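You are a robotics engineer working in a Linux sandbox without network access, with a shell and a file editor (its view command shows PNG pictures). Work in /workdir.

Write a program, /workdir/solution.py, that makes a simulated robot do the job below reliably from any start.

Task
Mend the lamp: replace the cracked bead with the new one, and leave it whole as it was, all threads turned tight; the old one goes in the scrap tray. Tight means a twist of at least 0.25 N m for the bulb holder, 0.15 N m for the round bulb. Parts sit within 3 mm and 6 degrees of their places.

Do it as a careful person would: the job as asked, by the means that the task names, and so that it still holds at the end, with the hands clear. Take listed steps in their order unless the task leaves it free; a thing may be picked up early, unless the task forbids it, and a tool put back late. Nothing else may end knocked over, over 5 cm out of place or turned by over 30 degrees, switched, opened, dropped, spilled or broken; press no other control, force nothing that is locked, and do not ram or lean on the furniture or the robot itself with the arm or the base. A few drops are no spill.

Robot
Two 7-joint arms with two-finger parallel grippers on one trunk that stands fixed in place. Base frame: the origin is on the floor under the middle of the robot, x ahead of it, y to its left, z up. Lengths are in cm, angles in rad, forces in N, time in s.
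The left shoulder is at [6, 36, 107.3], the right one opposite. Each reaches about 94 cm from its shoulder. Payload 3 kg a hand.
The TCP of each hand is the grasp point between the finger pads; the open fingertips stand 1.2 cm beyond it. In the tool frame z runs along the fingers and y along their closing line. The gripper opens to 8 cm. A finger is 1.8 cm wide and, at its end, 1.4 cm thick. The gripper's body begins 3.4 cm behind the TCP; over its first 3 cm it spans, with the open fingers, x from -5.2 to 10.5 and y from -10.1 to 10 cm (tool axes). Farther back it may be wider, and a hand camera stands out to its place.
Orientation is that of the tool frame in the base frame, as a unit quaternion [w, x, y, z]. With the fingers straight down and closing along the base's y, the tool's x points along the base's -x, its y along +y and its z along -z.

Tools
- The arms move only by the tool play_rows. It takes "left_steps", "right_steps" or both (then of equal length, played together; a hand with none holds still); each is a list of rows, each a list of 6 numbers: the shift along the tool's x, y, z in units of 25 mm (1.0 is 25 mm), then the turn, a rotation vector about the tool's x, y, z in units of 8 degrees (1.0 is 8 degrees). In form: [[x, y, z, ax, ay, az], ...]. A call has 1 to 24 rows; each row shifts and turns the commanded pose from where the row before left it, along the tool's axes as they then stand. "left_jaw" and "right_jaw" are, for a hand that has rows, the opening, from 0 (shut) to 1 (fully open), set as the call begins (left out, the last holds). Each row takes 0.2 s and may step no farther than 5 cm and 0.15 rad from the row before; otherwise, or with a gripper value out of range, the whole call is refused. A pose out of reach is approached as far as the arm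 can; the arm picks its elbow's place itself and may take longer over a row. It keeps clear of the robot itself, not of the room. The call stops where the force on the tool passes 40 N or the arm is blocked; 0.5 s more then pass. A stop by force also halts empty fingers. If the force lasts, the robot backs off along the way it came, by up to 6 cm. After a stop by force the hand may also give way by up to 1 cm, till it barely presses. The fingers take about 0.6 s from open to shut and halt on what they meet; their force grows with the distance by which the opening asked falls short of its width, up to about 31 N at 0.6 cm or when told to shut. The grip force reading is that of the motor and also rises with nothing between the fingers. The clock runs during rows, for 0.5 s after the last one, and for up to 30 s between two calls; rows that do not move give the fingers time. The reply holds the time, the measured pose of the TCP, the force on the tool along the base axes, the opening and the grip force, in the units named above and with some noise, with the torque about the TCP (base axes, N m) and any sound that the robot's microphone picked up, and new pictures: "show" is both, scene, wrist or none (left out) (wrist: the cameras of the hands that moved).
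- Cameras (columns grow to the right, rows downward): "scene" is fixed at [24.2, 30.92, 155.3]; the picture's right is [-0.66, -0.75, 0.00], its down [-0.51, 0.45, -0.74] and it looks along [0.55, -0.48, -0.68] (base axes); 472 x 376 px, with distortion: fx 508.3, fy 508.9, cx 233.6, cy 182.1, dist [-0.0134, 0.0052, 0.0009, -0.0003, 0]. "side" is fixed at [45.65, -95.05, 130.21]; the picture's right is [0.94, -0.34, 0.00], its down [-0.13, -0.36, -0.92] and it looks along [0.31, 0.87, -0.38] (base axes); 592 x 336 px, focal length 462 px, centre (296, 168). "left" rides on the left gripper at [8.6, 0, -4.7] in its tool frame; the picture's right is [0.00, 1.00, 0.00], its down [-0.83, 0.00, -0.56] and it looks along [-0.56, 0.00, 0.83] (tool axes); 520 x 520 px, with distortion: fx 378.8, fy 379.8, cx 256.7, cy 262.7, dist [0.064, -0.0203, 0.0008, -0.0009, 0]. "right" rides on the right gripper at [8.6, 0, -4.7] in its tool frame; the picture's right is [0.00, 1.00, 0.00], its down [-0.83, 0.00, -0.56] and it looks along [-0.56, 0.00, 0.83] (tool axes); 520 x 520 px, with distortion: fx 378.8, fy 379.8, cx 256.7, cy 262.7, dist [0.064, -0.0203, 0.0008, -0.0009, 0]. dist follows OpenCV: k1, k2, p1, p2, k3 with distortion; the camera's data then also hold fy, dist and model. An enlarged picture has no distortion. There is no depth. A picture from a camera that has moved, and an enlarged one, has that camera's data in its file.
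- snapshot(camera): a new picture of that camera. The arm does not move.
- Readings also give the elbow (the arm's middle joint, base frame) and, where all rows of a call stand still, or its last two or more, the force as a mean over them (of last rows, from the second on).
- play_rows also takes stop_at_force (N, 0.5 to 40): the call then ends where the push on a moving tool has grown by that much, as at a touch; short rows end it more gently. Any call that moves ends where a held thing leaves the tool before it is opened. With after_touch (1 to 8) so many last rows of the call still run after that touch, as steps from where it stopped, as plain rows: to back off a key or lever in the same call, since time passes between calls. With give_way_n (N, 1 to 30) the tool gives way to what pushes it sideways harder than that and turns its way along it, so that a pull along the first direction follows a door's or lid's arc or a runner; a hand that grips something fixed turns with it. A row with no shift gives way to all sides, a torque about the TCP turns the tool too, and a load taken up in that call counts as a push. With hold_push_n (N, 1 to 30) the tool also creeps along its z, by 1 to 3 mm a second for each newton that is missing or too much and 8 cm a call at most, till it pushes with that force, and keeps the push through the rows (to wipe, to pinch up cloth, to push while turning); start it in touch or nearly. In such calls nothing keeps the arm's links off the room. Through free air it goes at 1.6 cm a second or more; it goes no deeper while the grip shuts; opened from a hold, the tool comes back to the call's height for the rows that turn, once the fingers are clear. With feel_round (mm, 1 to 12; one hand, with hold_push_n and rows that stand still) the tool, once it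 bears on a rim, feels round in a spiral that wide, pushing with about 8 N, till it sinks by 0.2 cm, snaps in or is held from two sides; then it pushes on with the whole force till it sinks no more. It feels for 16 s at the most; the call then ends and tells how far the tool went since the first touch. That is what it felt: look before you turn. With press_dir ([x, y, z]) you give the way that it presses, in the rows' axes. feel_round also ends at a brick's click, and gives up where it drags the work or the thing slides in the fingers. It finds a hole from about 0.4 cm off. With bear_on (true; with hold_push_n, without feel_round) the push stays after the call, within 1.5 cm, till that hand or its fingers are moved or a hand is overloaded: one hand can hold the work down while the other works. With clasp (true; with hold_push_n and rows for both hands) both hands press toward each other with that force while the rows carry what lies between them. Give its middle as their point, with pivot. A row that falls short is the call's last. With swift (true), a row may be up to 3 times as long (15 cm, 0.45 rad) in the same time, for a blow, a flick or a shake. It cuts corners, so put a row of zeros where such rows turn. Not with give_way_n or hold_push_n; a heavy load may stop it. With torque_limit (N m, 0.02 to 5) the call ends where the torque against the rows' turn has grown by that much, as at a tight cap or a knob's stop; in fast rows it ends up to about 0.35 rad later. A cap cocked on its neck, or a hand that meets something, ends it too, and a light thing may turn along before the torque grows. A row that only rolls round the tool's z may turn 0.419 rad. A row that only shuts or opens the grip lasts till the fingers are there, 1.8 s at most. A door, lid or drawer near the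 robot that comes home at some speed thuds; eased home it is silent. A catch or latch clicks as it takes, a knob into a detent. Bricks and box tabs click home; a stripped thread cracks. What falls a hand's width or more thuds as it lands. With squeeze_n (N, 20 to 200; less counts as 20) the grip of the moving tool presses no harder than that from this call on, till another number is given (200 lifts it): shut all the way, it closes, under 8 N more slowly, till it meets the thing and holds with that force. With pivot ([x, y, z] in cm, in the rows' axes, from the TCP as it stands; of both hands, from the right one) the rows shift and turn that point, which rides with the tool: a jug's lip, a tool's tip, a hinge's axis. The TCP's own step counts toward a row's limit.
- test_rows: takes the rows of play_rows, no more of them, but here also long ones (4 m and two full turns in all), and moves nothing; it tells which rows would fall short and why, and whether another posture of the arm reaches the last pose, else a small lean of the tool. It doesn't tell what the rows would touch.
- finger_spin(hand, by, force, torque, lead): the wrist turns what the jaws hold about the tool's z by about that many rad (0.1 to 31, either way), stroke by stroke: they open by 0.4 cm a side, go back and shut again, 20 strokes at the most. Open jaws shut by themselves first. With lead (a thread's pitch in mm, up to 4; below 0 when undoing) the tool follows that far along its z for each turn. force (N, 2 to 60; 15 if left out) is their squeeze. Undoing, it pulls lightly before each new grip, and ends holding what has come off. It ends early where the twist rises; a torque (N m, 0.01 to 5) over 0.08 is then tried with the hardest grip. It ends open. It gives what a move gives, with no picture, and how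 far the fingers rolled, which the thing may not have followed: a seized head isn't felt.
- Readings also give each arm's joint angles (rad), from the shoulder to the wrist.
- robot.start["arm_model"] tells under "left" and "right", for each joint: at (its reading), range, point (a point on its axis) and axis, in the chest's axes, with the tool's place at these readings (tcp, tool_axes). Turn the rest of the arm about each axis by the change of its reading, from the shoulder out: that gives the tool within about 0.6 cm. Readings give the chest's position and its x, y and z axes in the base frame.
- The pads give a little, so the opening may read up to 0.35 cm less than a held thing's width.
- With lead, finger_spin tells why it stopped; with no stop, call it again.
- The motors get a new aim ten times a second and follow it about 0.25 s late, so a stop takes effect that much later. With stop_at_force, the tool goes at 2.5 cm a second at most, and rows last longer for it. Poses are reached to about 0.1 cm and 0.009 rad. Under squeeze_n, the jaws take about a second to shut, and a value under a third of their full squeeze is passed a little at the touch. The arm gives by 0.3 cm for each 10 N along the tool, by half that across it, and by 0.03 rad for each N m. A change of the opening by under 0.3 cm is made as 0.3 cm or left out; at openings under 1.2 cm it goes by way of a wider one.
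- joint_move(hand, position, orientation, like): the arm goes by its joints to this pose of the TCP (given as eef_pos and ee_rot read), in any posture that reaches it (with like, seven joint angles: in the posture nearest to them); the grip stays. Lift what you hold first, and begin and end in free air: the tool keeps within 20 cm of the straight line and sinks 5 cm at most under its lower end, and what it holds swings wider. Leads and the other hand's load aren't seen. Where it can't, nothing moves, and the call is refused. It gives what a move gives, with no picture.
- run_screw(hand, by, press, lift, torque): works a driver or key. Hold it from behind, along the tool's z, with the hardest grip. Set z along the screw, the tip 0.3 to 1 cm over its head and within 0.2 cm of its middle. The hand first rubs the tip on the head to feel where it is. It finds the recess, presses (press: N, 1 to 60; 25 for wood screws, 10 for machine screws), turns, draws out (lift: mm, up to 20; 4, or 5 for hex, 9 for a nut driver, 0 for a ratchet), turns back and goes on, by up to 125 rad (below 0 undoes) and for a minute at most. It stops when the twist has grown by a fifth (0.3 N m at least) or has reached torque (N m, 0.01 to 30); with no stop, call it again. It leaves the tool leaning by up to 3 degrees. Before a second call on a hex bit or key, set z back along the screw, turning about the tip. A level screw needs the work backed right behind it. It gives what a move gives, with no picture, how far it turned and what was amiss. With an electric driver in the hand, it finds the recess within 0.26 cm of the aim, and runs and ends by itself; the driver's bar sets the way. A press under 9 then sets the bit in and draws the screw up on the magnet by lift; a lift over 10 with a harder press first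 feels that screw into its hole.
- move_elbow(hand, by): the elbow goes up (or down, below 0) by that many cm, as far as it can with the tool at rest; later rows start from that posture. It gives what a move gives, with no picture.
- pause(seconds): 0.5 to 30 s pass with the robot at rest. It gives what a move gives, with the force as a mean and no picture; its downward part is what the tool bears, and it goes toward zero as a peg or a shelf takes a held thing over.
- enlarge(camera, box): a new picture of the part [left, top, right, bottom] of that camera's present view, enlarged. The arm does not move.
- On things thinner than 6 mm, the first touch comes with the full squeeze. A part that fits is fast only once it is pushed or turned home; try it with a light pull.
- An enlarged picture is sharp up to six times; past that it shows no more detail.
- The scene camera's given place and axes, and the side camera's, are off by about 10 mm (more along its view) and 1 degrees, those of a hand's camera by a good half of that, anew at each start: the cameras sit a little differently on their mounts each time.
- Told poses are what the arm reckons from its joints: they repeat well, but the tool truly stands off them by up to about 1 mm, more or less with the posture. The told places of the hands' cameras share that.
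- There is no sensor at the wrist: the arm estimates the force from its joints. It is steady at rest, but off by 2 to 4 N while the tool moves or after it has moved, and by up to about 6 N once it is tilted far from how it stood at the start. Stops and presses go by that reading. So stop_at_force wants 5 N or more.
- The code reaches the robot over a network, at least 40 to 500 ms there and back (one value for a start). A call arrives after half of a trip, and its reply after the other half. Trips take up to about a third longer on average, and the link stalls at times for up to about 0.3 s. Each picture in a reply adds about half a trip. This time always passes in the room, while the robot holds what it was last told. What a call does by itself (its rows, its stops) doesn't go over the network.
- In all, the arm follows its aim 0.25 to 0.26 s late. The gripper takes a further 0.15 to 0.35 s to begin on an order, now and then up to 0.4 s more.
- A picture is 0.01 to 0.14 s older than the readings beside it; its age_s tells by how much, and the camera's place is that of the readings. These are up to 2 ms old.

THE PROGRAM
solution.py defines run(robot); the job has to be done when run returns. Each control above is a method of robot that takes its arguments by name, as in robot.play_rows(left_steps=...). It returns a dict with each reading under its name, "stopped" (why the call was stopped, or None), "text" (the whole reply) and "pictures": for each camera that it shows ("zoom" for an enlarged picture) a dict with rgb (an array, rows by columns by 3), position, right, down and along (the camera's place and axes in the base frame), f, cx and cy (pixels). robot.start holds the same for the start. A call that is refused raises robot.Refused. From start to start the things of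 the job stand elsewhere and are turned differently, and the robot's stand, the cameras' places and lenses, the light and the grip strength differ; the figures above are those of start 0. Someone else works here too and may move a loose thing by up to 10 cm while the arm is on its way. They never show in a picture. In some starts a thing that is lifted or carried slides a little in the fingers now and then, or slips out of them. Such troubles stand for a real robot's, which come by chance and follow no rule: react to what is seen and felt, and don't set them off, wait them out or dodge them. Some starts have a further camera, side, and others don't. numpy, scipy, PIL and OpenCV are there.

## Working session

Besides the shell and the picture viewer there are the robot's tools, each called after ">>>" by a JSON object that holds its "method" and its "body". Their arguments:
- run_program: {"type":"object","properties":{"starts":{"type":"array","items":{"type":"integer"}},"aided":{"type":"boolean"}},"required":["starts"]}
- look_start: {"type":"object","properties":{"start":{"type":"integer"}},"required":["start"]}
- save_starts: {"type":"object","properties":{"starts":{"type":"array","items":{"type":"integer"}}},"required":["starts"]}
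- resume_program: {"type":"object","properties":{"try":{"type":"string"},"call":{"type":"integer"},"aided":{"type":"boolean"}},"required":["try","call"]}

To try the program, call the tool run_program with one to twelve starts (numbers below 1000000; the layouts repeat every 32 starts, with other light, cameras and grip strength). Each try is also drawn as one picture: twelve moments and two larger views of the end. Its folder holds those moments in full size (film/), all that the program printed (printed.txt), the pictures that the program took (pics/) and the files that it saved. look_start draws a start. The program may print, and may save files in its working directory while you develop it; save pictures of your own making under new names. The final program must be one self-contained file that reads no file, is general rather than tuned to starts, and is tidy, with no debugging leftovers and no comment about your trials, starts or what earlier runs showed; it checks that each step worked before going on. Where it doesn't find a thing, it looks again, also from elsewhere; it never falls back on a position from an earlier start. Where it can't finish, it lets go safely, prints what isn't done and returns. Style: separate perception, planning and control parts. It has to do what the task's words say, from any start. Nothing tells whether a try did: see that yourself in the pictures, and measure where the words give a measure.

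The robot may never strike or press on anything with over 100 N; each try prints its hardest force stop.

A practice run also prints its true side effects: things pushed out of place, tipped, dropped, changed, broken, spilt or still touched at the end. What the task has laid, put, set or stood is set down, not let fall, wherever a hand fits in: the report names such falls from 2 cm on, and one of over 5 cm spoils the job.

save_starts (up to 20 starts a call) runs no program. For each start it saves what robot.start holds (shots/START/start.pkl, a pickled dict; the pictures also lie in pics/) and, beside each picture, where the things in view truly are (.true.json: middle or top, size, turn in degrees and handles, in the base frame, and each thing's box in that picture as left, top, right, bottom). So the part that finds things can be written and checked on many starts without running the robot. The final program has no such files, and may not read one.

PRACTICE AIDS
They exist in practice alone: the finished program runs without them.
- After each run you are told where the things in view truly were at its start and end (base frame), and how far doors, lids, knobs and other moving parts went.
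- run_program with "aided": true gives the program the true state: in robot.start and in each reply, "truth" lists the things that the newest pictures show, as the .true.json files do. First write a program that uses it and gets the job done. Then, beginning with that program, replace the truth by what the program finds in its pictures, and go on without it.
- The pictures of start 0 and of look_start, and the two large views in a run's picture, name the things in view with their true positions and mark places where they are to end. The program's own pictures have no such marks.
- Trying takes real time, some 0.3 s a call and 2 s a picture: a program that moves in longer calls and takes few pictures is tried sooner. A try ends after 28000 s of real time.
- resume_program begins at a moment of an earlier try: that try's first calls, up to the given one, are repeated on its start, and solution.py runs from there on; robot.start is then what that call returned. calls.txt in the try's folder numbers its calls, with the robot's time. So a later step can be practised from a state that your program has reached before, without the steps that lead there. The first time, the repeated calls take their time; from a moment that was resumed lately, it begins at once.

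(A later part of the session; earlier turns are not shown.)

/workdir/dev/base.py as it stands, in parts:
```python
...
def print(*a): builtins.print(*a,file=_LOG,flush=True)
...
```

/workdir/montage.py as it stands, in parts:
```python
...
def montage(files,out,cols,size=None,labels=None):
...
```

```bash
cd /workdir; ls; ls dev runs; cat dev/base.py; cat montage.py
```

```text
dev
montage.py
pics
runs
shots
solution.py
start0
tools_summary.py
view
dev:
base.py
e1.py
e10.py
e2.py
e3.py
e4.py
e5.py
e6.py
e7.py
e8.py
e9.py
kin_test.py

runs:
003_start0
004_start0
005_start0
005_start1
005_start2
005_start3
006_start0
007_start0
008_start0
008_start1
009_start0
009_start3
010_start0
010_start3
011_start0
012_start0
import numpy as np, cv2, pickle, time
from scipy.spatial.transform import Rotation as Rot
np.set_printoptions(precision=3,suppress=True,linewidth=200)
_LOG=open('log.txt','w')
import builtins
def print(*a): builtins.print(*a,file=_LOG,flush=True)
def quat2R(q): return Rot.from_quat([q[1],q[2],q[3],q[0]]).as_matrix()
def R2quat(R):
    q=Rot.from_matrix(R).as_quat(); return [q[3],q[0],q[1],q[2]]
DOWN=np.diag([-1.,1,-1])
def Rz(a): return Rot.from_euler('z',a).as_matrix()
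def Ry(a): return Rot.from_euler('y',a).as_matrix()
def ori(yaw=0,pitch=0,roll=0):
    "yaw about vertical (deg); pitch>0: fingers point away along the heading"
    return Rz(np.radians(yaw))@Ry(-np.radians(pitch))@DOWN@Rz(np.radians(roll))
class Bot:
    def __init__(s,robot):
        s.r=robot; s.last=robot.start; s.n=0
    def pose(s,h): return np.array(s.last[h+'_eef_pos'],float),quat2R(s.last[h+'_ee_rot'])
    def call(s,name,**k):
        o=getattr(s.r,name)(**k); s.n+=1
        if 'left_eef_pos' in o: s.last=o
        return o
    def rows(s,p0,R0,p1,R1,step=3.0,ang=0.12,n=None):
        rv=Rot.from_matrix(R0.T@R1).as_rotvec()
        n=n or max(1,int(np.ceil(max(np.linalg.norm(p1-p0)/step,np.linalg.norm(rv)/ang))))
        out=[];R=R0
        for i in range(n):
            out.append(list(R.T@(p1-p0)/n/2.5)+list(rv/n/np.radians(8)))
            R=R@Rot.from_rotvec(rv/n).as_matrix()
        return [[float(x) for x in r] for r in out]
    def move(s,h,p,R=None,jaw=None,step=3.0,ang=0.12,**k):
        p0,R0=s.pose(h); R=R0 if R is None else R
        rows=s.rows(p0,R0,np.array(p,float),R,step,ang)
        while rows:
            a={h+'_steps':rows[:24]}; rows=rows[24:]
            if jaw is not None: a[h+'_jaw']=jaw
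            o=s.call('play_rows',**a,**k)
            if o['stopped']: print('STOPPED',o['stopped']); break
        q,Q=s.pose(h)
        print(f"[{s.n}] t={o['time']:.1f} move {h} ->",np.array(p),'err',q-p,'ang',round(np.degrees(Rot.from_matrix(Q.T@R).magnitude()),2),'F',o[h+'_wrist_force'],'w',o[h+'_width'],o[h+'_grip_force'])
        return o
    def look(s,h,target,dist,yaw,pitch):
        R=ori(yaw,pitch); cam=np.array([8.6,0,-4.7]); al=np.array([-.56,0,.83])
        p=np.array(target)-R@(cam+dist*al)
        return s.move(h,p,R)
def thing(o,name):
    t=o['truth']; t=t['things'] if isinstance(t,dict) else t
    return [x for x in t if x['name']==name]
NAMES=['marble lamp foot','round bulb','green enamel shade','bulb holder','black collar','brass ring','cracked bead','new bead','bulb stand']
def tr(o,*names):
    for t in o.get('truth',[]):
        if any(n in t['name'] for n in names): print('    T',t['name'],t.get('centre',t.get('top')),'yaw',t.get('yaw'),'tilt',t.get('tilt'),t.get('foot_top_z'))
def brief(o,h):
    ls=[l for l in o['text'].split('\n') if not l.startswith(('left' if h=='right' else 'right','chest')) and 'elbow' not in l]
    print('   ',' | '.join(ls)); print('    extra keys',{k:v for k,v in o.items() if not k.startswith(('left','right','chest')) and k not in('text','pictures','truth','time')})
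def T(o,name,i=0):
    x=thing(o,name); return x[i] if x else {}
def yaws(o): return ' '.join(f"{n[:4]} {T(o,n).get('yaw')} z{T(o,n).get('foot_top_z',[0])[0]}" for n in('marble lamp foot','bulb holder','round bulb'))
def roll(b,h,deg,n=1,dz=0,still=0,**k):
    return b.call('play_rows',**{h+'_steps':[[0,0,dz/2.5/n,0,0,deg/8/n]]*n+[[0]*6]*still},**k)
def rel(o):
    f,h,r=[T(o,n) for n in('marble lamp foot','bulb holder','round bulb')]
    return f"foot {f['yaw']} holder-rel {(h['yaw']-f['yaw']+180)%360-180} z{h['foot_top_z'][0]} bulb-rel {(r['yaw']-h['yaw']+180)%360-180} z{r['foot_top_z'][0]}"
def extra(o): return [l for l in o['text'].split('\n') if not l.startswith(('left','right','chest','time'))]
import sys,cv2,numpy as np
def montage(files,out,cols,size=None,labels=None):
    ims=[cv2.imread(f) if isinstance(f,str) else f for f in files]
    if size: ims=[cv2.resize(i,size,interpolation=cv2.INTER_AREA) for i in ims]
    h=max(i.shape[0] for i in ims);w=max(i.shape[1] for i in ims)
    rows=(len(ims)+cols-1)//cols
    M=np.zeros((rows*h,cols*w,3),np.uint8)
    for k,i in enumerate(ims):
        r,c=divmod(k,cols);M[r*h:r*h+i.shape[0],c*w:c*w+i.shape[1]]=i
        if labels: cv2.putText(M,str(labels[k]),(c*w+4,r*h+18),0,0.55,(0,255,255),2)
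    cv2.imwrite(out,M)
```

```bash
cd /workdir; ls shots/0 shots/0/pics; cat shots/0/pics/000_right.true.json | head -c 5000; echo; cat shots/0/pics/000_right.json; cat dev/kin_test.py; cat dev/e10.py
```

```text
shots/0:
pics
start.pkl

shots/0/pics:
000_left.json
000_left.png
000_left.true.json
000_right.json
000_right.png
000_right.true.json
000_scene.json
000_scene.png
000_scene.true.json
000_side.json
000_side.png
000_side.true.json
{"time_s": 0.0, "things": [{"name": "marble lamp foot", "centre": [70.8, -19.7, 80.5], "size": [12.0, 12.4, 13.1], "yaw": -109.0, "tilt": 0, "foot_top_z": [74.0, 87.1], "box": [338, 215, 422, 288]}, {"name": "orange bead", "centre": [70.6, -19.6, 77.9], "size": [4.6, 4.6, 3.4], "yaw": -109.0, "tilt": 0, "foot_top_z": [76.2, 79.6], "box": [367, 248, 401, 276]}, {"name": "brass ring", "centre": [70.6, -19.6, 80.1], "size": [2.8, 2.7, 1.0], "yaw": -109.0, "tilt": 0, "foot_top_z": [79.6, 80.6], "box": [377, 262, 395, 272]}, {"name": "new bead", "centre": [71.9, 0.8, 75.7], "size": [4.6, 4.6, 3.4], "yaw": 101.0, "tilt": 0, "foot_top_z": [74.0, 77.4], "box": [496, 249, 521, 278]}, {"name": "brass ring", "centre": [70.6, -19.6, 84.5], "size": [2.8, 2.7, 1.0], "yaw": -109.0, "tilt": 0, "foot_top_z": [84.0, 85.0], "box": [386, 280, 410, 300]}, {"name": "black collar", "centre": [70.6, -19.6, 85.6], "size": [2.4, 2.3, 1.2], "yaw": -109.0, "tilt": 0, "foot_top_z": [85.0, 86.2], "box": [389, 286, 408, 300]}, {"name": "green enamel shade", "centre": [70.6, -19.6, 89.1], "size": [9.2, 9.0, 2.4], "yaw": -109.0, "tilt": 0, "foot_top_z": [87.9, 90.3], "box": [373, 291, 453, 349]}, {"name": "bulb holder", "centre": [70.6, -19.6, 87.9], "size": [3.8, 3.8, 3.4], "yaw": -109.0, "tilt": 0, "foot_top_z": [86.2, 89.6], "box": [391, 292, 422, 323]}, {"name": "round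 bulb", "centre": [70.6, -19.6, 91.5], "size": [4.5, 4.5, 6.9], "yaw": -109.0, "tilt": 0, "foot_top_z": [88.1, 95.0], "box": [399, 313, 443, 358]}, {"name": "cracked bead", "centre": [70.6, -19.6, 82.3], "size": [4.6, 4.6, 3.4], "yaw": -109.0, "tilt": 0, "foot_top_z": [80.6, 84.0], "box": [374, 265, 412, 297]}, {"name": "scrap", "top": [86.3, -7.6, 74.4], "size": [8.9, 7.9], "yaw": -60.0}]}
{"position": [39.11, -39.23, 124.01], "right": [0.0016, 1.0, -0.0011], "down": [0.8265, -0.0007, 0.563], "along": [0.563, -0.0019, -0.8265], "f": 378.8, "cx": 256.7, "cy": 262.7, "fy": 379.8, "dist": [0.064, -0.0203, 0.0008, -0.0009, 0], "model": "radial", "age_s": 0.039}import pickle,json,glob,numpy as np
from scipy.spatial.transform import Rotation as Rot
np.set_printoptions(precision=2,suppress=True,linewidth=200)
for s in (0,5):
    st=pickle.load(open(f'shots/{s}/start.pkl','rb'))
    for h in('left','right'):
        m=st['arm_model'][h]; P=np.array(m['point']);A=np.array(m['axis'])
        print(s,h,'upper',np.linalg.norm(P[3]-P[0]),'fore',np.linalg.norm(P[4]-P[3]),'w->7',np.linalg.norm(P[6]-P[5]),'7->tcp',np.linalg.norm(P[6]-m['tcp']),'w->tcp',np.linalg.norm(P[5]-m['tcp']))
        R=np.array(m['tool_axes']); print('   wrist in tool',R@(P[5]-m['tcp']), m['at'])
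def things(s):
    th={}
    for f in glob.glob(f'shots/{s}/pics/*.true.json'):
        for t in json.load(open(f))['things']: th[t['name']]=np.array(t.get('centre',t.get('top')))
    return th
for s in range(32):
    t=things(s)
    d=lambda n,y:np.hypot(t[n][0]-6,t[n][1]-y)
    print(s,'lamp R %.0f L %.0f | bead R %.0f L %.0f | tray R %.0f L %.0f | bead-lamp %.1f bead-tray %.1f tray-lamp %.1f'%(d('round bulb',-36),d('round bulb',36),d('new bead',-36),d('new bead',36),d('scrap',-36),d('scrap',36),*[np.linalg.norm((t[a]-t[b])[:2]) for a,b in(('new bead','round bulb'),('new bead','scrap'),('scrap','round bulb'))]))
def run(robot):
    b=Bot(robot)
    o=b.call('snapshot',camera='scene')
    def st(tag,o):
        print(tag,o['time'],o['right_joint angles'][6],o['right_eef_pos'],o['right_moment'][2],o['right_wrist_force'],rel(o),extra(o))
    b.call('play_rows',right_steps=[[0]*6],right_jaw=0)
    for i in range(16):
        o=roll(b,'right',15,n=1,dz=0.3*15/360,still=1); st(f'{i}',o)
    for i in range(10):
        o=roll(b,'right',-15,n=1,dz=-0.03,still=1); st(f'undo {i}',o)
```

View /workdir/start0/pics/000_right.png

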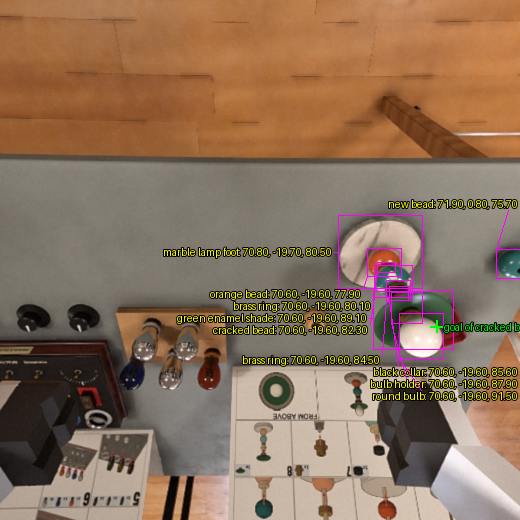

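```bash
cd /workdir; ls runs/003_start0 runs/003_start0/pics view; cat dev/e1.py; cat dev/e9.py
```

```text
runs/003_start0:
calls.txt
film
film.png
pics
printed.txt
solution.py

runs/003_start0/pics:
000_left.json
000_left.png
000_right.json
000_right.png
000_scene.json
000_scene.png
000_side.json
000_side.png
003_right.json
003_right.png
007_right.json
007_right.png
008_zoom.json
008_zoom.png
009_zoom.json
009_zoom.png
011_zoom.json
011_zoom.png
015_right.json
015_right.png
016_zoom.json
016_zoom.png
020_right.json
020_right.png
021_zoom.json
021_zoom.png
022_zoom.json
022_zoom.png

view:
a.png
b.png
def run(robot):
    b=Bot(robot)
    print(type(robot.start['truth']), str(robot.start['truth'])[:300])
    print([m for m in dir(robot) if not m.startswith('_')])
    L=np.array([70.6,-19.6])
    b.move('left',[33,20,117],ori())
    o=b.look('right',[*L,88],28,0,0); print(o['text'])
    o=b.call('snapshot',camera='right'); print(o.keys(),o['text'])
    o=b.look('right',[*L,86],24,0,50)
    o=b.call('snapshot',camera='right')
    o=b.call('enlarge',camera='right',box=[160,240,360,440]); print(o['text'],{k:(v if k!='rgb' else v.shape) for k,v in o['pictures']['zoom'].items()})
    o=b.call('enlarge',camera='right',box=[160,100,360,300])
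    o=b.look('right',[*L,88],22,0,25)
    o=b.call('enlarge',camera='right',box=[160,180,360,380])
    b.move('right',[65,-33,105],ori())
    o=b.look('right',[85,-33,75],24,0,10)
    o=b.call('snapshot',camera='right')
    o=b.call('enlarge',camera='right',box=[200,200,320,320])
    b.move('right',[75,-25,108],ori(0,20))
    o=b.look('right',[100,-20,85],45,0,20)
    o=b.call('snapshot',camera='right')
    o=b.call('enlarge',camera='right',box=[60,120,260,420])
    o=b.call('enlarge',camera='right',box=[260,120,460,420])
def run(robot):
    b=Bot(robot)
    L=np.array([70.6,-19.6])
    o=b.call('snapshot',camera='scene')
    def st(tag,o):
        R=b.pose('right')[1]
        print(tag,o['time'],o['right_joint angles'][6],o['right_eef_pos'],o['right_moment'][2],o['right_wrist_force'],rel(o),extra(o))
    def down():
        o=b.call('play_rows',right_steps=[[0,0,0.1/2.5,0,0,0]]*8,stop_at_force=5); st('down',o)
    def back():
        b.call('play_rows',right_steps=[[0]*6],right_jaw=0.7)
        a=np.degrees(-3.3-b.last['right_joint angles'][6])
        roll(b,'right',a,n=int(abs(a)/22)+1,still=1)
        p,R=b.pose('right'); yaw=np.degrees(np.arctan2(-R[1,0],-R[0,0]))
        c=T(b.last,'round bulb'); b.move('right',[*c['centre'][:2],c['foot_top_z'][1]-2.2],ori(yaw))
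        b.call('play_rows',right_steps=[[0]*6],right_jaw=0)
    down()
    for k in range(11):
        for i in range(4):
            o=roll(b,'right',72,n=4,dz=0.3*72/360 if k<5 else 0.02,still=1); st(f'{k} {i}',o)
            if abs(T(o,'marble lamp foot')['yaw']+109)>25: return
        back()
```

```bash
cd /workdir; python -c "
from montage import *
P='runs/003_start0/pics/'
montage([P+x for x in ['003_right.png','007_right.png','008_zoom.png','009_zoom.png','011_zoom.png','021_zoom.png']],'view/a.png',3)"
```

```text
(no output)
```

View /workdir/view/a.png

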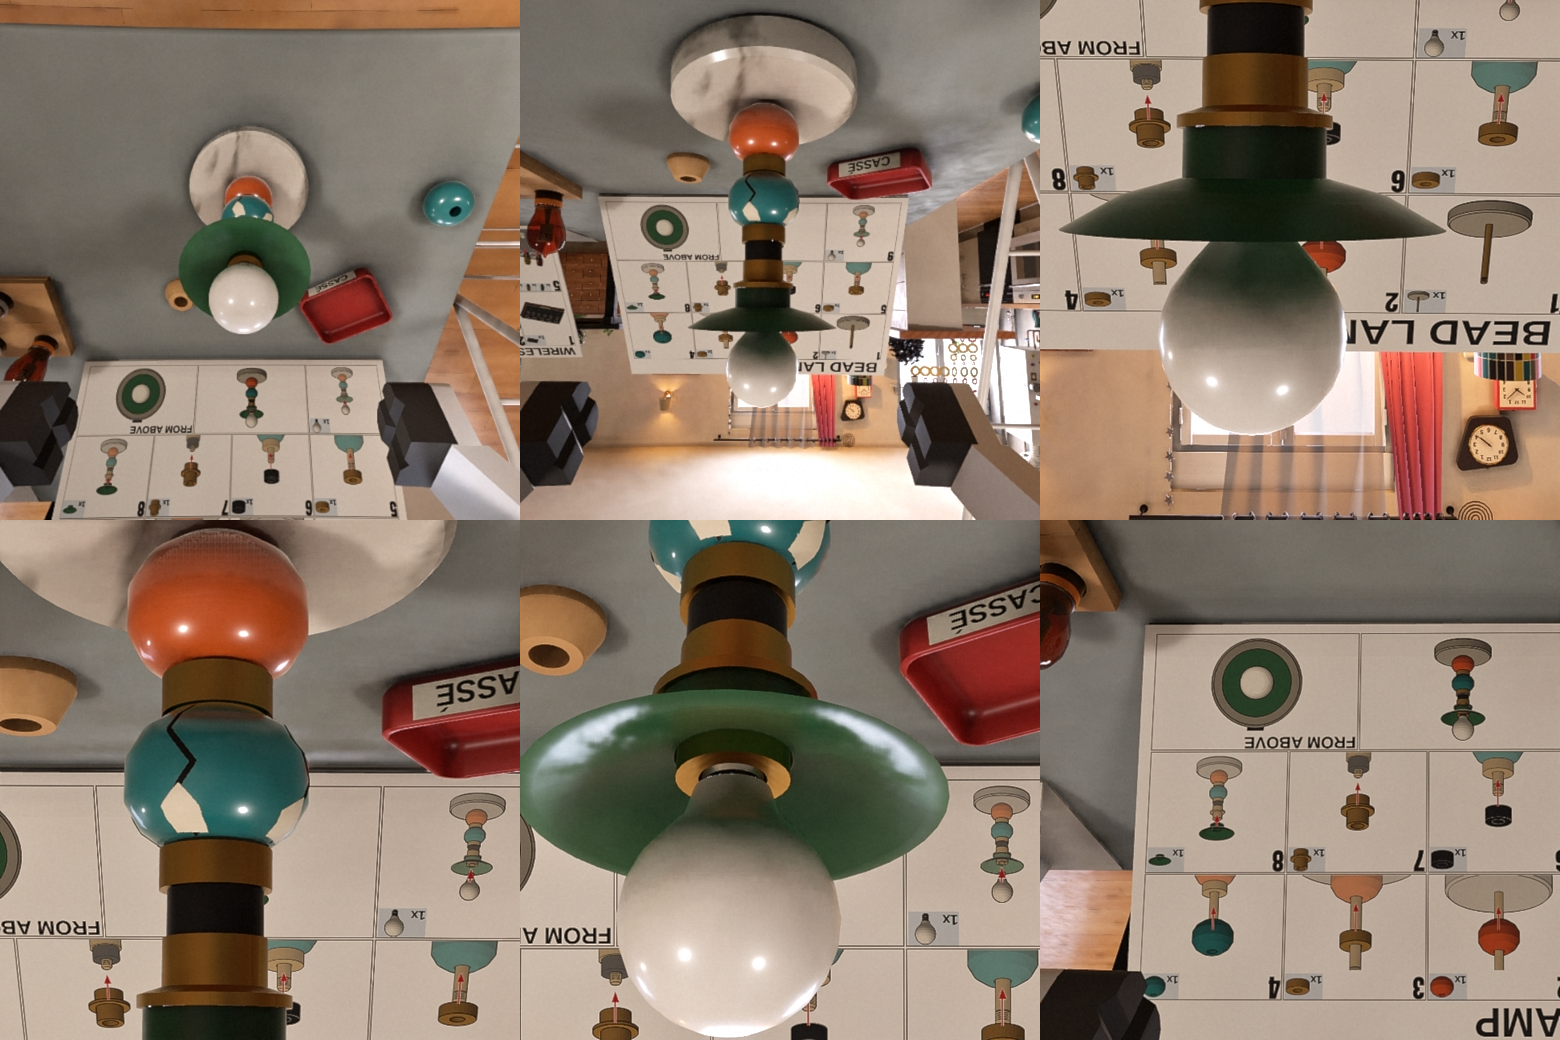

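```bash
cd /workdir; ls runs/011_start0/film runs/003_start0/film; python -c "
from montage import *
import glob
f=sorted(glob.glob('runs/003_start0/film/*'))
print(cv2.imread(f[0]).shape)
montage([f[i] for i in (1,3,5,7)]+['start0/pics/000_side.png','shots/5/pics/000_scene.png'],'view/a.png',3)"; python - <<'E'
import pickle
st=pickle.load(open('/workdir/shots/0/start.pkl','rb'))
print(st['arm_model'])
E
```

```text
runs/003_start0/film:
00_0s.png
01_0s.png
02_5s.png
03_5s.png
04_10s.png
05_10s.png
06_16s.png
07_16s.png
08_21s.png
09_21s.png
10_24s.png
11_24s.png

runs/011_start0/film:
00_0s.png
01_5s.png
02_142s.png
03_207s.png
04_240s.png
05_254s.png
06_270s.png
07_300s.png
08_316s.png
09_333s.png
10_371s.png
11_371s.png
(400, 640, 3)
{'left': {'at': [0.69586, -0.41486, 0.15499, 2.23385, 0.06458, 1.31964, 0.821], 'range': [[-2.86234, 2.86234], [-1.72788, 1.72788], [-2.86234, 2.86234], [0.10472, 3.03687], [-2.86234, 2.86234], [-0.57596, 3.12414], [-3.64774, 2.07694]], 'point': [[6.0, 36.0, 0.0], [6.0, 36.0, 0.0], [-3.77, 44.16, 28.92], [1.13, 38.4, 32.21], [27.46, 9.3, 30.59], [27.46, 9.3, 30.59], [33.44, 2.86, 19.88]], 'axis': [[0.0, 0.0, -1.0], [0.6411, 0.7675, 0.0], [0.3093, -0.2584, -0.9152], [0.7419, 0.6677, 0.0622], [-0.6593, 0.7093, 0.2496], [0.7324, 0.6809, -0.0003], [0.0009, -0.0006, 1.0]], 'slides': [False, False, False, False, False, False, False], 'tcp': [33.43, 2.87, 9.88], 'tool_axes': [[-1.0, 0.0008, 0.0009], [0.0008, 1.0, 0.0006], [-0.0009, 0.0006, -1.0]]}, 'right': {'at': [-0.037, -0.44907, -0.03124, 2.215, -0.01396, 1.37532, -0.06196], 'range': [[-2.86234, 2.86234], [-1.72788, 1.72788], [-2.86234, 2.86234], [0.10472, 3.03687], [-2.86234, 2.86234], [-0.57596, 3.12414], [-3.64774, 2.07694]], 'point': [[6.0, -36.0, 0.0], [6.0, -36.0, 0.0], [-7.71, -35.49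, 28.47], [-0.3, -36.03, 32.05], [38.89, -38.59, 32.69], [38.89, -38.59, 32.69], [47.68, -39.14, 21.99]], 'axis': [[0.0, 0.0, 1.0], [0.037, 0.9993, 0.0], [-0.4338, 0.016, 0.9009], [0.0651, 0.9978, 0.0136], [0.9791, -0.0613, -0.1941], [0.0624, 0.9981, -0.0001], [0.0002, -0.0001, -1.0]], 'slides': [False, False, False, False, False, False, False], 'tcp': [47.68, -39.14, 11.99], 'tool_axes': [[-1.0, 0.0005, -0.0002], [0.0005, 1.0, -0.0001], [0.0002, -0.0001, -1.0]]}}
```

View /workdir/view/a.png

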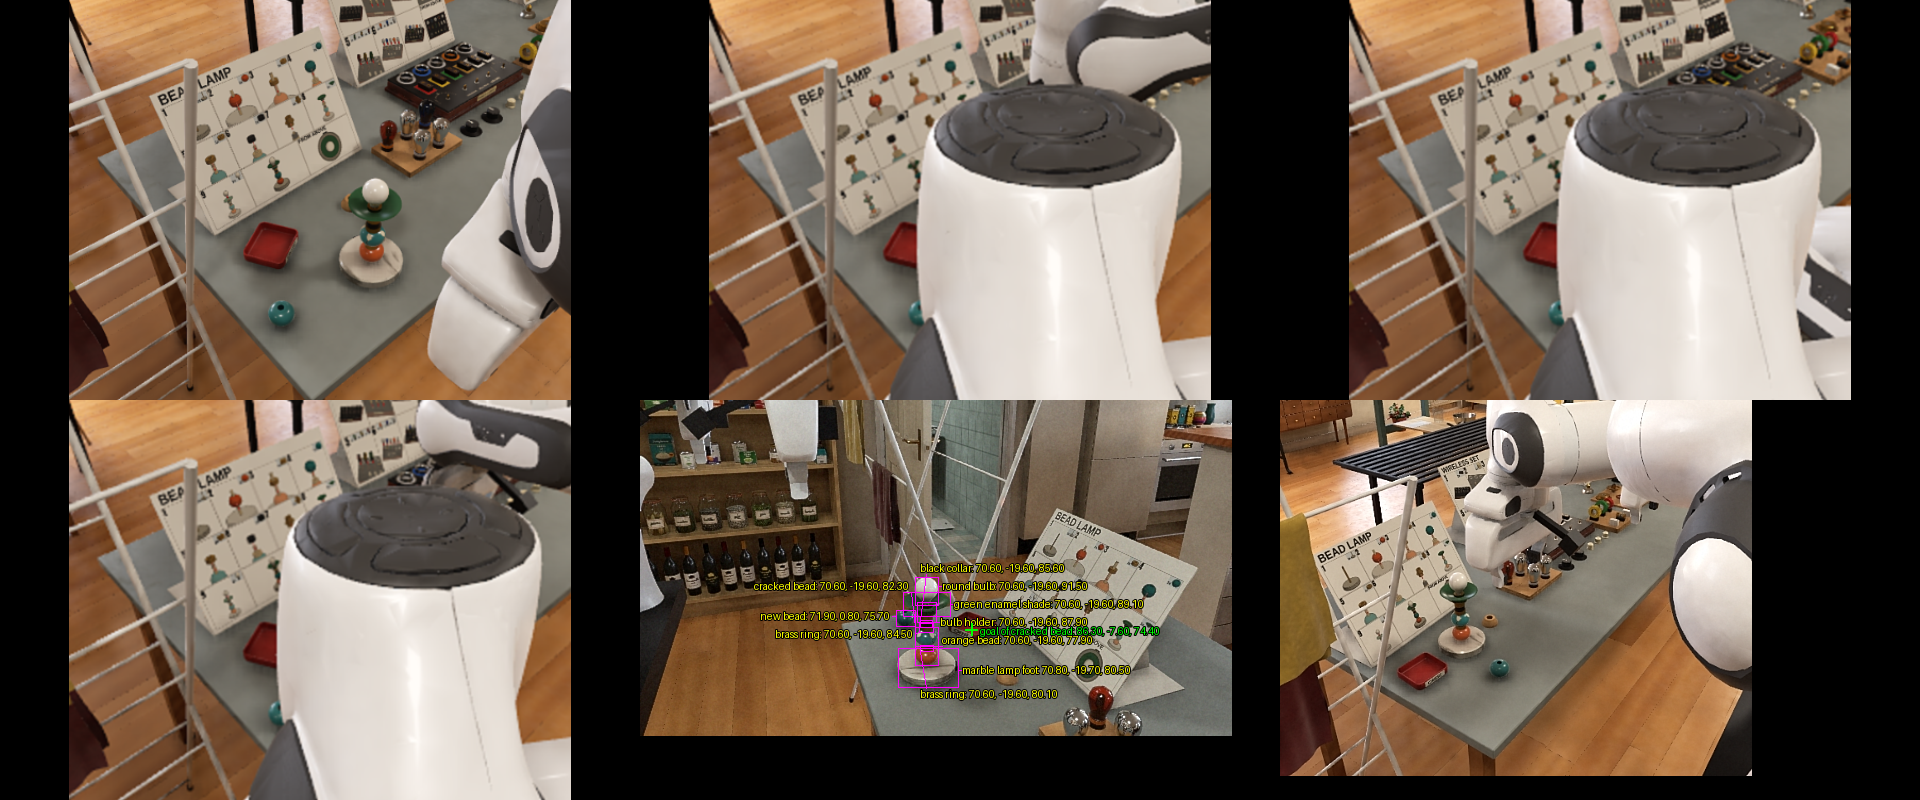

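```bash
cd /workdir; cat dev/e4.py; echo ------; cat runs/006_start0/log.txt 2>/dev/null | cut -c1-260 | head -50; echo; cat dev/e5.py; echo -----; cut -c1-220 runs/007_start0/log.txt | head -70
```

```text
def run(robot):
    b=Bot(robot)
    L=np.array(T(robot.start,'round bulb')['centre'][:2])
    b.move('left',[32,22,117],ori())
    b.move('right',[*L,104],ori())
    o=b.move('right',[*L,92.9],ori(),jaw=0.8)
    o=b.call('snapshot',camera='scene')
    for i in range(5):
        o=b.call('finger_spin',hand='right',by=-18,force=15,lead=-1.0)
        brief(o,'right'); print(yaws(o))
        if b.last['right_width']<4.7: break
    o=b.call('snapshot',camera='right')
    p,R=b.pose('right')
    o=b.move('right',p+[0,0,3],show='both'); tr(o,'foot','holder','bulb','shade','collar')
------
[1] t=2.1 move left -> [ 32  22 117] err [ 0.07 -0.03 -0.06] ang 0.28 F [-0.1, -1.6, 0.5] w 8.0 0.0
[2] t=5.3 move right -> [ 70.6 -19.6 104. ] err [0.07 0.04 0.09] ang 0.11 F [0.2, 0.4, 0.2] w 8.0 0.0
[3] t=6.9 move right -> [ 70.6 -19.6  92.9] err [-0.05  0.    0.02] ang 0.11 F [0.3, 0.4, 1.2] w 6.4 0.0
    time: 77.1 | right_eef_pos: [70.55, -19.67, 93.23] | right_ee_rot: [0.007, 0.905, 0.426, 0.001] | right_wrist_force: [-0.5, 0.2, -0.7] | right_mean force: [-0.5, 0.23, -0.59] | right_moment: [0.13, -0.24, 0.08] | right_width: 6.63 | right_grip_force: 0.2 |
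    extra keys {'stopped': None, 'fingers rolled': -16.581, 'strokes': 6}
marb -109.0 z74.0 bulb 121.0 z86.4 roun 121.0 z88.4
    time: 142.4 | right_eef_pos: [70.53, -19.63, 93.54] | right_ee_rot: [-0.001, 0.903, 0.43, -0.004] | right_wrist_force: [0.1, -1.0, -0.2] | right_mean force: [0.17, -1.21, -0.17] | right_moment: [0.05, -0.1, 0.09] | right_width: 6.63 | right_grip_force: 0.1
    extra keys {'stopped': None, 'fingers rolled': -12.566, 'strokes': 5}
marb -109.0 z74.0 bulb -57.0 z86.6 roun 121.0 z88.6
    time: 207.3 | right_eef_pos: [70.53, -19.64, 94.03] | right_ee_rot: [0.002, 0.902, 0.432, -0.003] | right_wrist_force: [0.1, 0.9, 0.1] | right_mean force: [0.02, 0.82, 0.17] | right_moment: [-0.05, -0.16, 0.1] | right_width: 6.67 | right_grip_force: 0.1 | 
    extra keys {'stopped': None, 'fingers rolled': -12.566, 'strokes': 5}
marb -109.0 z74.0 bulb -57.0 z86.6 roun 121.0 z89.2
    time: 239.8 | right_eef_pos: [70.51, -19.6, 94.76] | right_ee_rot: [0.003, 0.901, 0.433, 0.0] | right_wrist_force: [0.3, 0.1, -0.5] | right_moment: [0.07, 0.01, 0.04] | right_width: 4.37 | right_grip_force: 17.9 | right_joint angles: [-0.356, 0.606, 0.717,
    extra keys {'stopped': 'it has come off its thread and is still held', 'fingers rolled': -6.283, 'strokes': 3}
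marb -109.0 z74.0 bulb -57.0 z86.6 roun 122.0 z89.9
[10] t=241.3 move right -> [ 70.51 -19.6   97.76] err [-0.01 -0.04 -0.08] ang 0.16 F [0.5, 0.5, -1.6] w 4.33 29.9
    T marble lamp foot [70.8, -19.6, 80.5] yaw -109.0 tilt 0 [74.0, 87.1]
    T black collar [70.6, -19.6, 85.6] yaw -108.0 tilt 0 [85.0, 86.2]
    T green enamel shade [70.6, -19.6, 89.5] yaw -65.0 tilt 0 [88.3, 90.7]
    T bulb holder [70.6, -19.6, 88.3] yaw -57.0 tilt 0 [86.6, 90.0]
    T round bulb [70.5, -19.6, 96.3] yaw 122.0 tilt 0 [92.8, 99.7]
    T bulb stand [85.0, -28.0, 75.0] yaw -90.0 tilt 0 [74.0, 76.0]

def run(robot):
    b=Bot(robot)
    L=np.array([70.6,-19.6])
    o=b.call('snapshot',camera='scene')
    z=93.2
    def back():
        q7=b.last['right_joint angles'][6]
        p,R=b.pose('right')
        a=np.degrees(1.7-q7)
        b.call('play_rows',right_steps=[[0]*6],right_jaw=0.7)
        roll(b,'right',a,n=int(a/22)+1,still=1)
        p,R=b.pose('right'); yaw=np.degrees(np.arctan2(-R[1,0],-R[0,0]))
        b.move('right',[*L,p[2]],ori(yaw))
        b.call('play_rows',right_steps=[[0]*6],right_jaw=0)
    for k in range(3):
        back()
        for i in range(14):
            o=roll(b,'right',-20,n=1,dz=-0.1*20/360,still=2)
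            print(k,i,o['right_eef_pos'],o['right_moment'],o['right_wrist_force'],yaws(o),o['stopped'],o.get('sound'))
            h,r=T(o,'bulb holder')['yaw'],T(o,'round bulb')['yaw']
            if abs((h-r+180)%360-180)>8: break
        else: continue
        break
    for i in range(10):
        p,R=b.pose('right')
        o=b.call('play_rows',right_steps=[[0,0,-0.1/2.5,0,0,0]]+[[0]*6]*2)
        print('pull',o['right_eef_pos'],o['right_moment'],o['right_wrist_force'],yaws(o),o['stopped'])
    print(o['text'])
-----
[4] t=83.8 move right -> [ 70.6  -19.6   93.26] err [-0.01 -0.04  0.04] ang 0.27 F [-0.1, -0.4, -0.4] w 5.66 0.0
0 0 [70.59, -19.64, 93.3] [-0.11, 0.02, 0.04] [-1.3, -1.3, -0.5] marb -109.0 z74.0 bulb 141.0 z86.4 roun 141.0 z88.4 None None
0 1 [70.58, -19.64, 93.3] [-0.08, 0.01, 0.03] [0.5, -0.4, 0.2] marb -109.0 z74.0 bulb 161.0 z86.5 roun 161.0 z88.4 None None
0 2 [70.58, -19.65, 93.31] [-0.14, 0.02, -0.03] [0.6, 0.7, 0.1] marb -109.0 z74.0 bulb -179.0 z86.5 roun -179.0 z88.4 None None
0 3 [70.57, -19.66, 93.31] [-0.07, 0.01, 0.16] [0.2, -1.1, -0.3] marb -109.0 z74.0 bulb -160.0 z86.5 roun -160.0 z88.4 None None
0 4 [70.6, -19.64, 93.31] [-0.1, 0.0, -0.04] [-1.1, -2.2, -0.6] marb -109.0 z74.0 bulb -140.0 z86.5 roun -140.0 z88.4 None None
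0 5 [70.6, -19.64, 93.31] [0.03, 0.06, 0.1] [0.4, -0.2, -0.5] marb -109.0 z74.0 bulb -120.0 z86.5 roun -120.0 z88.4 None None
0 6 [70.61, -19.65, 93.32] [0.06, -0.24, 0.06] [0.5, -1.0, -0.5] marb -109.0 z74.0 bulb -100.0 z86.5 roun -100.0 z88.4 None None
0 7 [70.61, -19.65, 93.32] [0.01, -0.22, 0.0] [-0.2, 0.5, 0.0] marb -109.0 z74.0 bulb -80.0 z86.5 roun -80.0 z88.4 None None
0 8 [70.61, -19.64, 93.33] [-0.11, -0.14, 0.03] [-0.3, -0.2, -0.9] marb -109.0 z74.0 bulb -60.0 z86.5 roun -60.0 z88.4 None None
0 9 [70.6, -19.64, 93.33] [0.06, 0.03, 0.06] [0.8, 1.0, -0.7] marb -109.0 z74.0 bulb -40.0 z86.5 roun -40.0 z88.4 None None
0 10 [70.6, -19.64, 93.34] [-0.03, 0.02, 0.18] [1.4, 1.0, 0.4] marb -109.0 z74.0 bulb -20.0 z86.5 roun -20.0 z88.4 None None
0 11 [70.62, -19.64, 93.35] [-0.01, -0.05, -0.04] [-0.1, 0.3, -0.1] marb -109.0 z74.0 bulb 0.0 z86.5 roun 0.0 z88.4 None None
0 12 [70.61, -19.63, 93.35] [-0.08, -0.06, 0.04] [0.1, 0.0, 0.1] marb -109.0 z74.0 bulb 20.0 z86.5 roun 20.0 z88.4 None None
0 13 [70.61, -19.63, 93.36] [-0.04, -0.21, 0.08] [-1.1, 0.4, -2.8] marb -109.0 z74.0 bulb 40.0 z86.5 roun 40.0 z88.4 None None
[22] t=111.1 move right -> [ 70.6  -19.6   93.39] err [ 0.05 -0.13  0.  ] ang 0.15 F [0.6, -0.5, -0.9] w 5.62 0.1
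1 0 [70.65, -19.7, 93.39] [0.25, -0.35, 0.08] [0.1, -0.3, -0.6] marb -109.0 z74.0 bulb 60.0 z86.5 roun 60.0 z88.4 None None
1 1 [70.67, -19.68, 93.4] [0.24, -0.08, -0.02] [1.2, 0.6, -0.6] marb -109.0 z74.0 bulb 80.0 z86.5 roun 80.0 z88.4 None None
1 2 [70.66, -19.66, 93.4] [0.12, -0.04, 0.09] [0.9, 1.8, -0.6] marb -109.0 z74.0 bulb 100.0 z86.5 roun 100.0 z88.4 None None
1 3 [70.63, -19.64, 93.41] [0.09, -0.08, 0.02] [3.5, 1.1, 0.0] marb -109.0 z74.0 bulb 120.0 z86.5 roun 120.0 z88.5 None None
1 4 [70.61, -19.64, 93.42] [-0.09, -0.12, 0.05] [2.6, 2.9, -0.2] marb -109.0 z74.0 bulb 140.0 z86.6 roun 140.0 z88.5 None None
1 5 [70.64, -19.6, 93.43] [-0.02, -0.01, 0.06] [-0.5, 2.1, -0.7] marb -109.0 z74.0 bulb 160.0 z86.6 roun 160.0 z88.5 None None
1 6 [70.59, -19.67, 93.46] [0.03, -0.16, 0.04] [-0.1, 3.8, -0.2] marb -109.0 z74.0 bulb -180.0 z86.6 roun -180.0 z88.5 None None
1 7 [70.55, -19.6, 93.43] [-0.03, -0.05, 0.04] [-1.5, 2.2, 0.1] marb -109.0 z74.0 bulb -160.0 z86.6 roun -160.0 z88.5 None None
1 8 [70.56, -19.65, 93.45] [0.09, -0.12, 0.04] [-1.5, 2.3, 0.3] marb -108.0 z74.0 bulb -140.0 z86.6 roun -140.0 z88.5 None None
1 9 [70.53, -19.73, 93.45] [-0.1, -0.15, 0.07] [-2.9, 0.4, -1.7] marb -107.0 z74.0 bulb -120.0 z86.6 roun -120.0 z88.5 None None
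1 10 [70.57, -19.81, 93.47] [-0.25, 0.09, 0.1] [-2.3, -0.7, -0.1] marb -106.0 z74.0 bulb -100.0 z86.6 roun -100.0 z88.5 None None
1 11 [70.6, -19.81, 93.48] [0.0, -0.06, 0.03] [-1.1, -3.4, -1.4] marb -106.0 z74.0 bulb -80.0 z86.6 roun -80.0 z88.5 None None
1 12 [70.6, -19.81, 93.5] [-0.14, 0.06, 0.15] [0.0, -4.0, -1.3] marb -106.0 z74.0 bulb -60.0 z86.6 roun -60.0 z88.5 None None
1 13 [70.64, -19.76, 93.49] [-0.06, -0.09, 0.1] [0.8, -3.3, -1.0] marb -106.0 z74.0 bulb -40.0 z86.6 roun -40.0 z88.5 None None
[40] t=138.6 move right -> [ 70.6  -19.6   93.56] err [ 0.04 -0.01  0.  ] ang 0.15 F [-0.8, 0.0, 0.9] w 5.62 0.1
2 0 [70.62, -19.6, 93.58] [-0.04, 0.05, 0.06] [-1.4, -0.6, 0.1] marb -106.0 z74.0 bulb -18.0 z86.5 roun -18.0 z88.4 None None
2 1 [70.57, -19.67, 93.61] [-0.01, 0.06, 0.06] [-4.5, -1.5, 0.6] marb -106.0 z74.0 bulb 2.0 z86.5 roun 2.0 z88.4 None None
2 2 [70.57, -19.68, 93.63] [-0.21, -0.07, -0.01] [-2.1, -1.9, 0.2] marb -106.0 z74.0 bulb 22.0 z86.5 roun 22.0 z88.4 None None
2 3 [70.62, -19.69, 93.65] [-0.19, 0.03, 0.1] [-2.7, -2.2, 0.3] marb -106.0 z74.0 bulb 42.0 z86.6 roun 42.0 z88.4 None None
2 4 [70.62, -19.7, 93.65] [-0.2, 0.01, 0.09] [-2.4, -0.4, 0.6] marb -106.0 z74.0 bulb 62.0 z86.5 roun 62.0 z88.4 None None
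2 5 [70.63, -19.66, 93.66] [-0.13, -0.02, 0.0] [-2.3, -1.1, 0.4] marb -106.0 z74.0 bulb 82.0 z86.5 roun 82.0 z88.4 None None
2 6 [70.58, -19.65, 93.66] [-0.01, 0.02, 0.02] [-2.7, -0.7, 0.0] marb -106.0 z74.0 bulb 102.0 z86.5 roun 102.0 z88.4 None None
2 7 [70.54, -19.64, 93.63] [-0.12, 0.19, 0.02] [-4.0, -1.3, 0.3] marb -106.0 z74.0 bulb 122.0 z86.5 roun 122.0 z88.4 None None
2 8 [70.54, -19.71, 93.65] [-0.13, 0.07, 0.01] [-4.8, -3.4, 1.0] marb -104.0 z74.0 bulb 142.0 z86.5 roun 142.0 z88.3 None None
2 9 [70.56, -19.76, 93.67] [-0.34, -0.01, 0.1] [-3.6, -4.1, 0.3] marb -104.0 z74.0 bulb 162.0 z86.5 roun 162.0 z88.4 None None
2 10 [70.61, -19.82, 93.67] [-0.31, 0.15, -0.01] [-2.4, -4.0, -1.0] marb -103.0 z74.0 bulb -178.0 z86.5 roun -178.0 z88.4 None None
2 11 [70.75, -19.9, 93.67] [-0.44, -0.2, 0.21] [-0.5, -4.3, -0.5] marb -101.0 z74.0 bulb -158.0 z86.5 roun -158.0 z88.4 None None
2 12 [70.76, -19.82, 93.71] [-0.29, -0.31, 0.07] [2.2, -3.0, -1.4] marb -99.0 z74.0 bulb -138.0 z86.5 roun -138.0 z88.4 None None
2 13 [70.81, -19.82, 93.73] [-0.43, -0.4, 0.05] [2.0, -3.1, -0.9] marb -99.0 z74.0 bulb -118.0 z86.6 roun -118.0 z88.4 None None
pull [70.79, -19.76, 93.76] [-0.31, -0.35, 0.07] [2.5, -3.1, -1.9] marb -99.0 z73.9 bulb -118.0 z86.6 roun -118.0 z88.5 None
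pull [70.8, -19.76, 93.78] [-0.33, -0.37, 0.05] [2.5, -3.2, -1.8] marb -99.0 z74.0 bulb -118.0 z86.6 roun -118.0 z88.5 None
pull [70.74, -19.78, 93.9] [-0.22, -0.26, 0.05] [3.1, -3.4, -2.2] marb -99.0 z74.0 bulb -118.0 z86.7 roun -118.0 z88.6 None
pull [70.76, -19.79, 93.91] [-0.18, -0.22, 0.05] [2.5, -3.4, -2.7] marb -99.0 z74.0 bulb -118.0 z86.8 roun -118.0 z88.6 None
pull [70.65, -19.6, 94.12] [0.02, -0.06, 0.02] [0.9, -1.1, -1.2] marb -99.0 z74.0 bulb -118.0 z87.0 roun -118.0 z88.8 None
pull [70.66, -19.62, 94.25] [0.05, -0.06, 0.0] [0.7, -1.1, -1.2] marb -99.0 z74.0 bulb -118.0 z87.1 roun -118.0 z89.0 None
pull [70.67, -19.63, 94.29] [-0.04, -0.03, 0.02] [0.7, -0.8, -1.3] marb -99.0 z74.0 bulb -118.0 z87.1 roun -118.0 z89.0 None
pull [70.65, -19.63, 94.44] [0.08, -0.13, 0.11] [0.4, -0.6, -1.7] marb -99.0 z74.0 bulb -118.0 z87.3 roun -118.0 z89.2 None
pull [70.65, -19.63, 94.49] [0.05, -0.09, 0.11] [0.4, -0.6, -1.6] marb -99.0 z74.0 bulb -118.0 z87.4 roun -118.0 z89.2 None
pull [70.67, -19.63, 94.66] [0.0, -0.14, 0.03] [-0.1, -0.7, -2.4] marb -99.0 z74.0 bulb -118.0 z87.5 roun -118.0 z89.4 None
time: 174.3
left_eef_pos: [32.02, 22.01, 116.97]
left_ee_rot: [-0.001, 0.001, 1.0, 0.0]
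left_wrist_force: [0.4, -1.6, 0.0]
left_mean force: [0.39, -1.58, 0.01]
left_moment: [0.19, 0.02, 0.03]
left_width: 8.0
left_grip_force: 0.1
left_joint angles: [0.593, -0.855, -0.072, 2.548, -0.054, 1.449, 0.552]
left_elbow: [-9.0, 46.8, 134.21]
right_eef_pos: [70.67, -19.63, 94.66]
right_ee_rot: [0.003, 0.961, 0.276, 0.001]
right_wrist_force: [-0.1, -0.7, -2.4]
right_mean force: [-0.07, -0.61, -2.34]
right_moment: [0.0, -0.14, 0.03]
```

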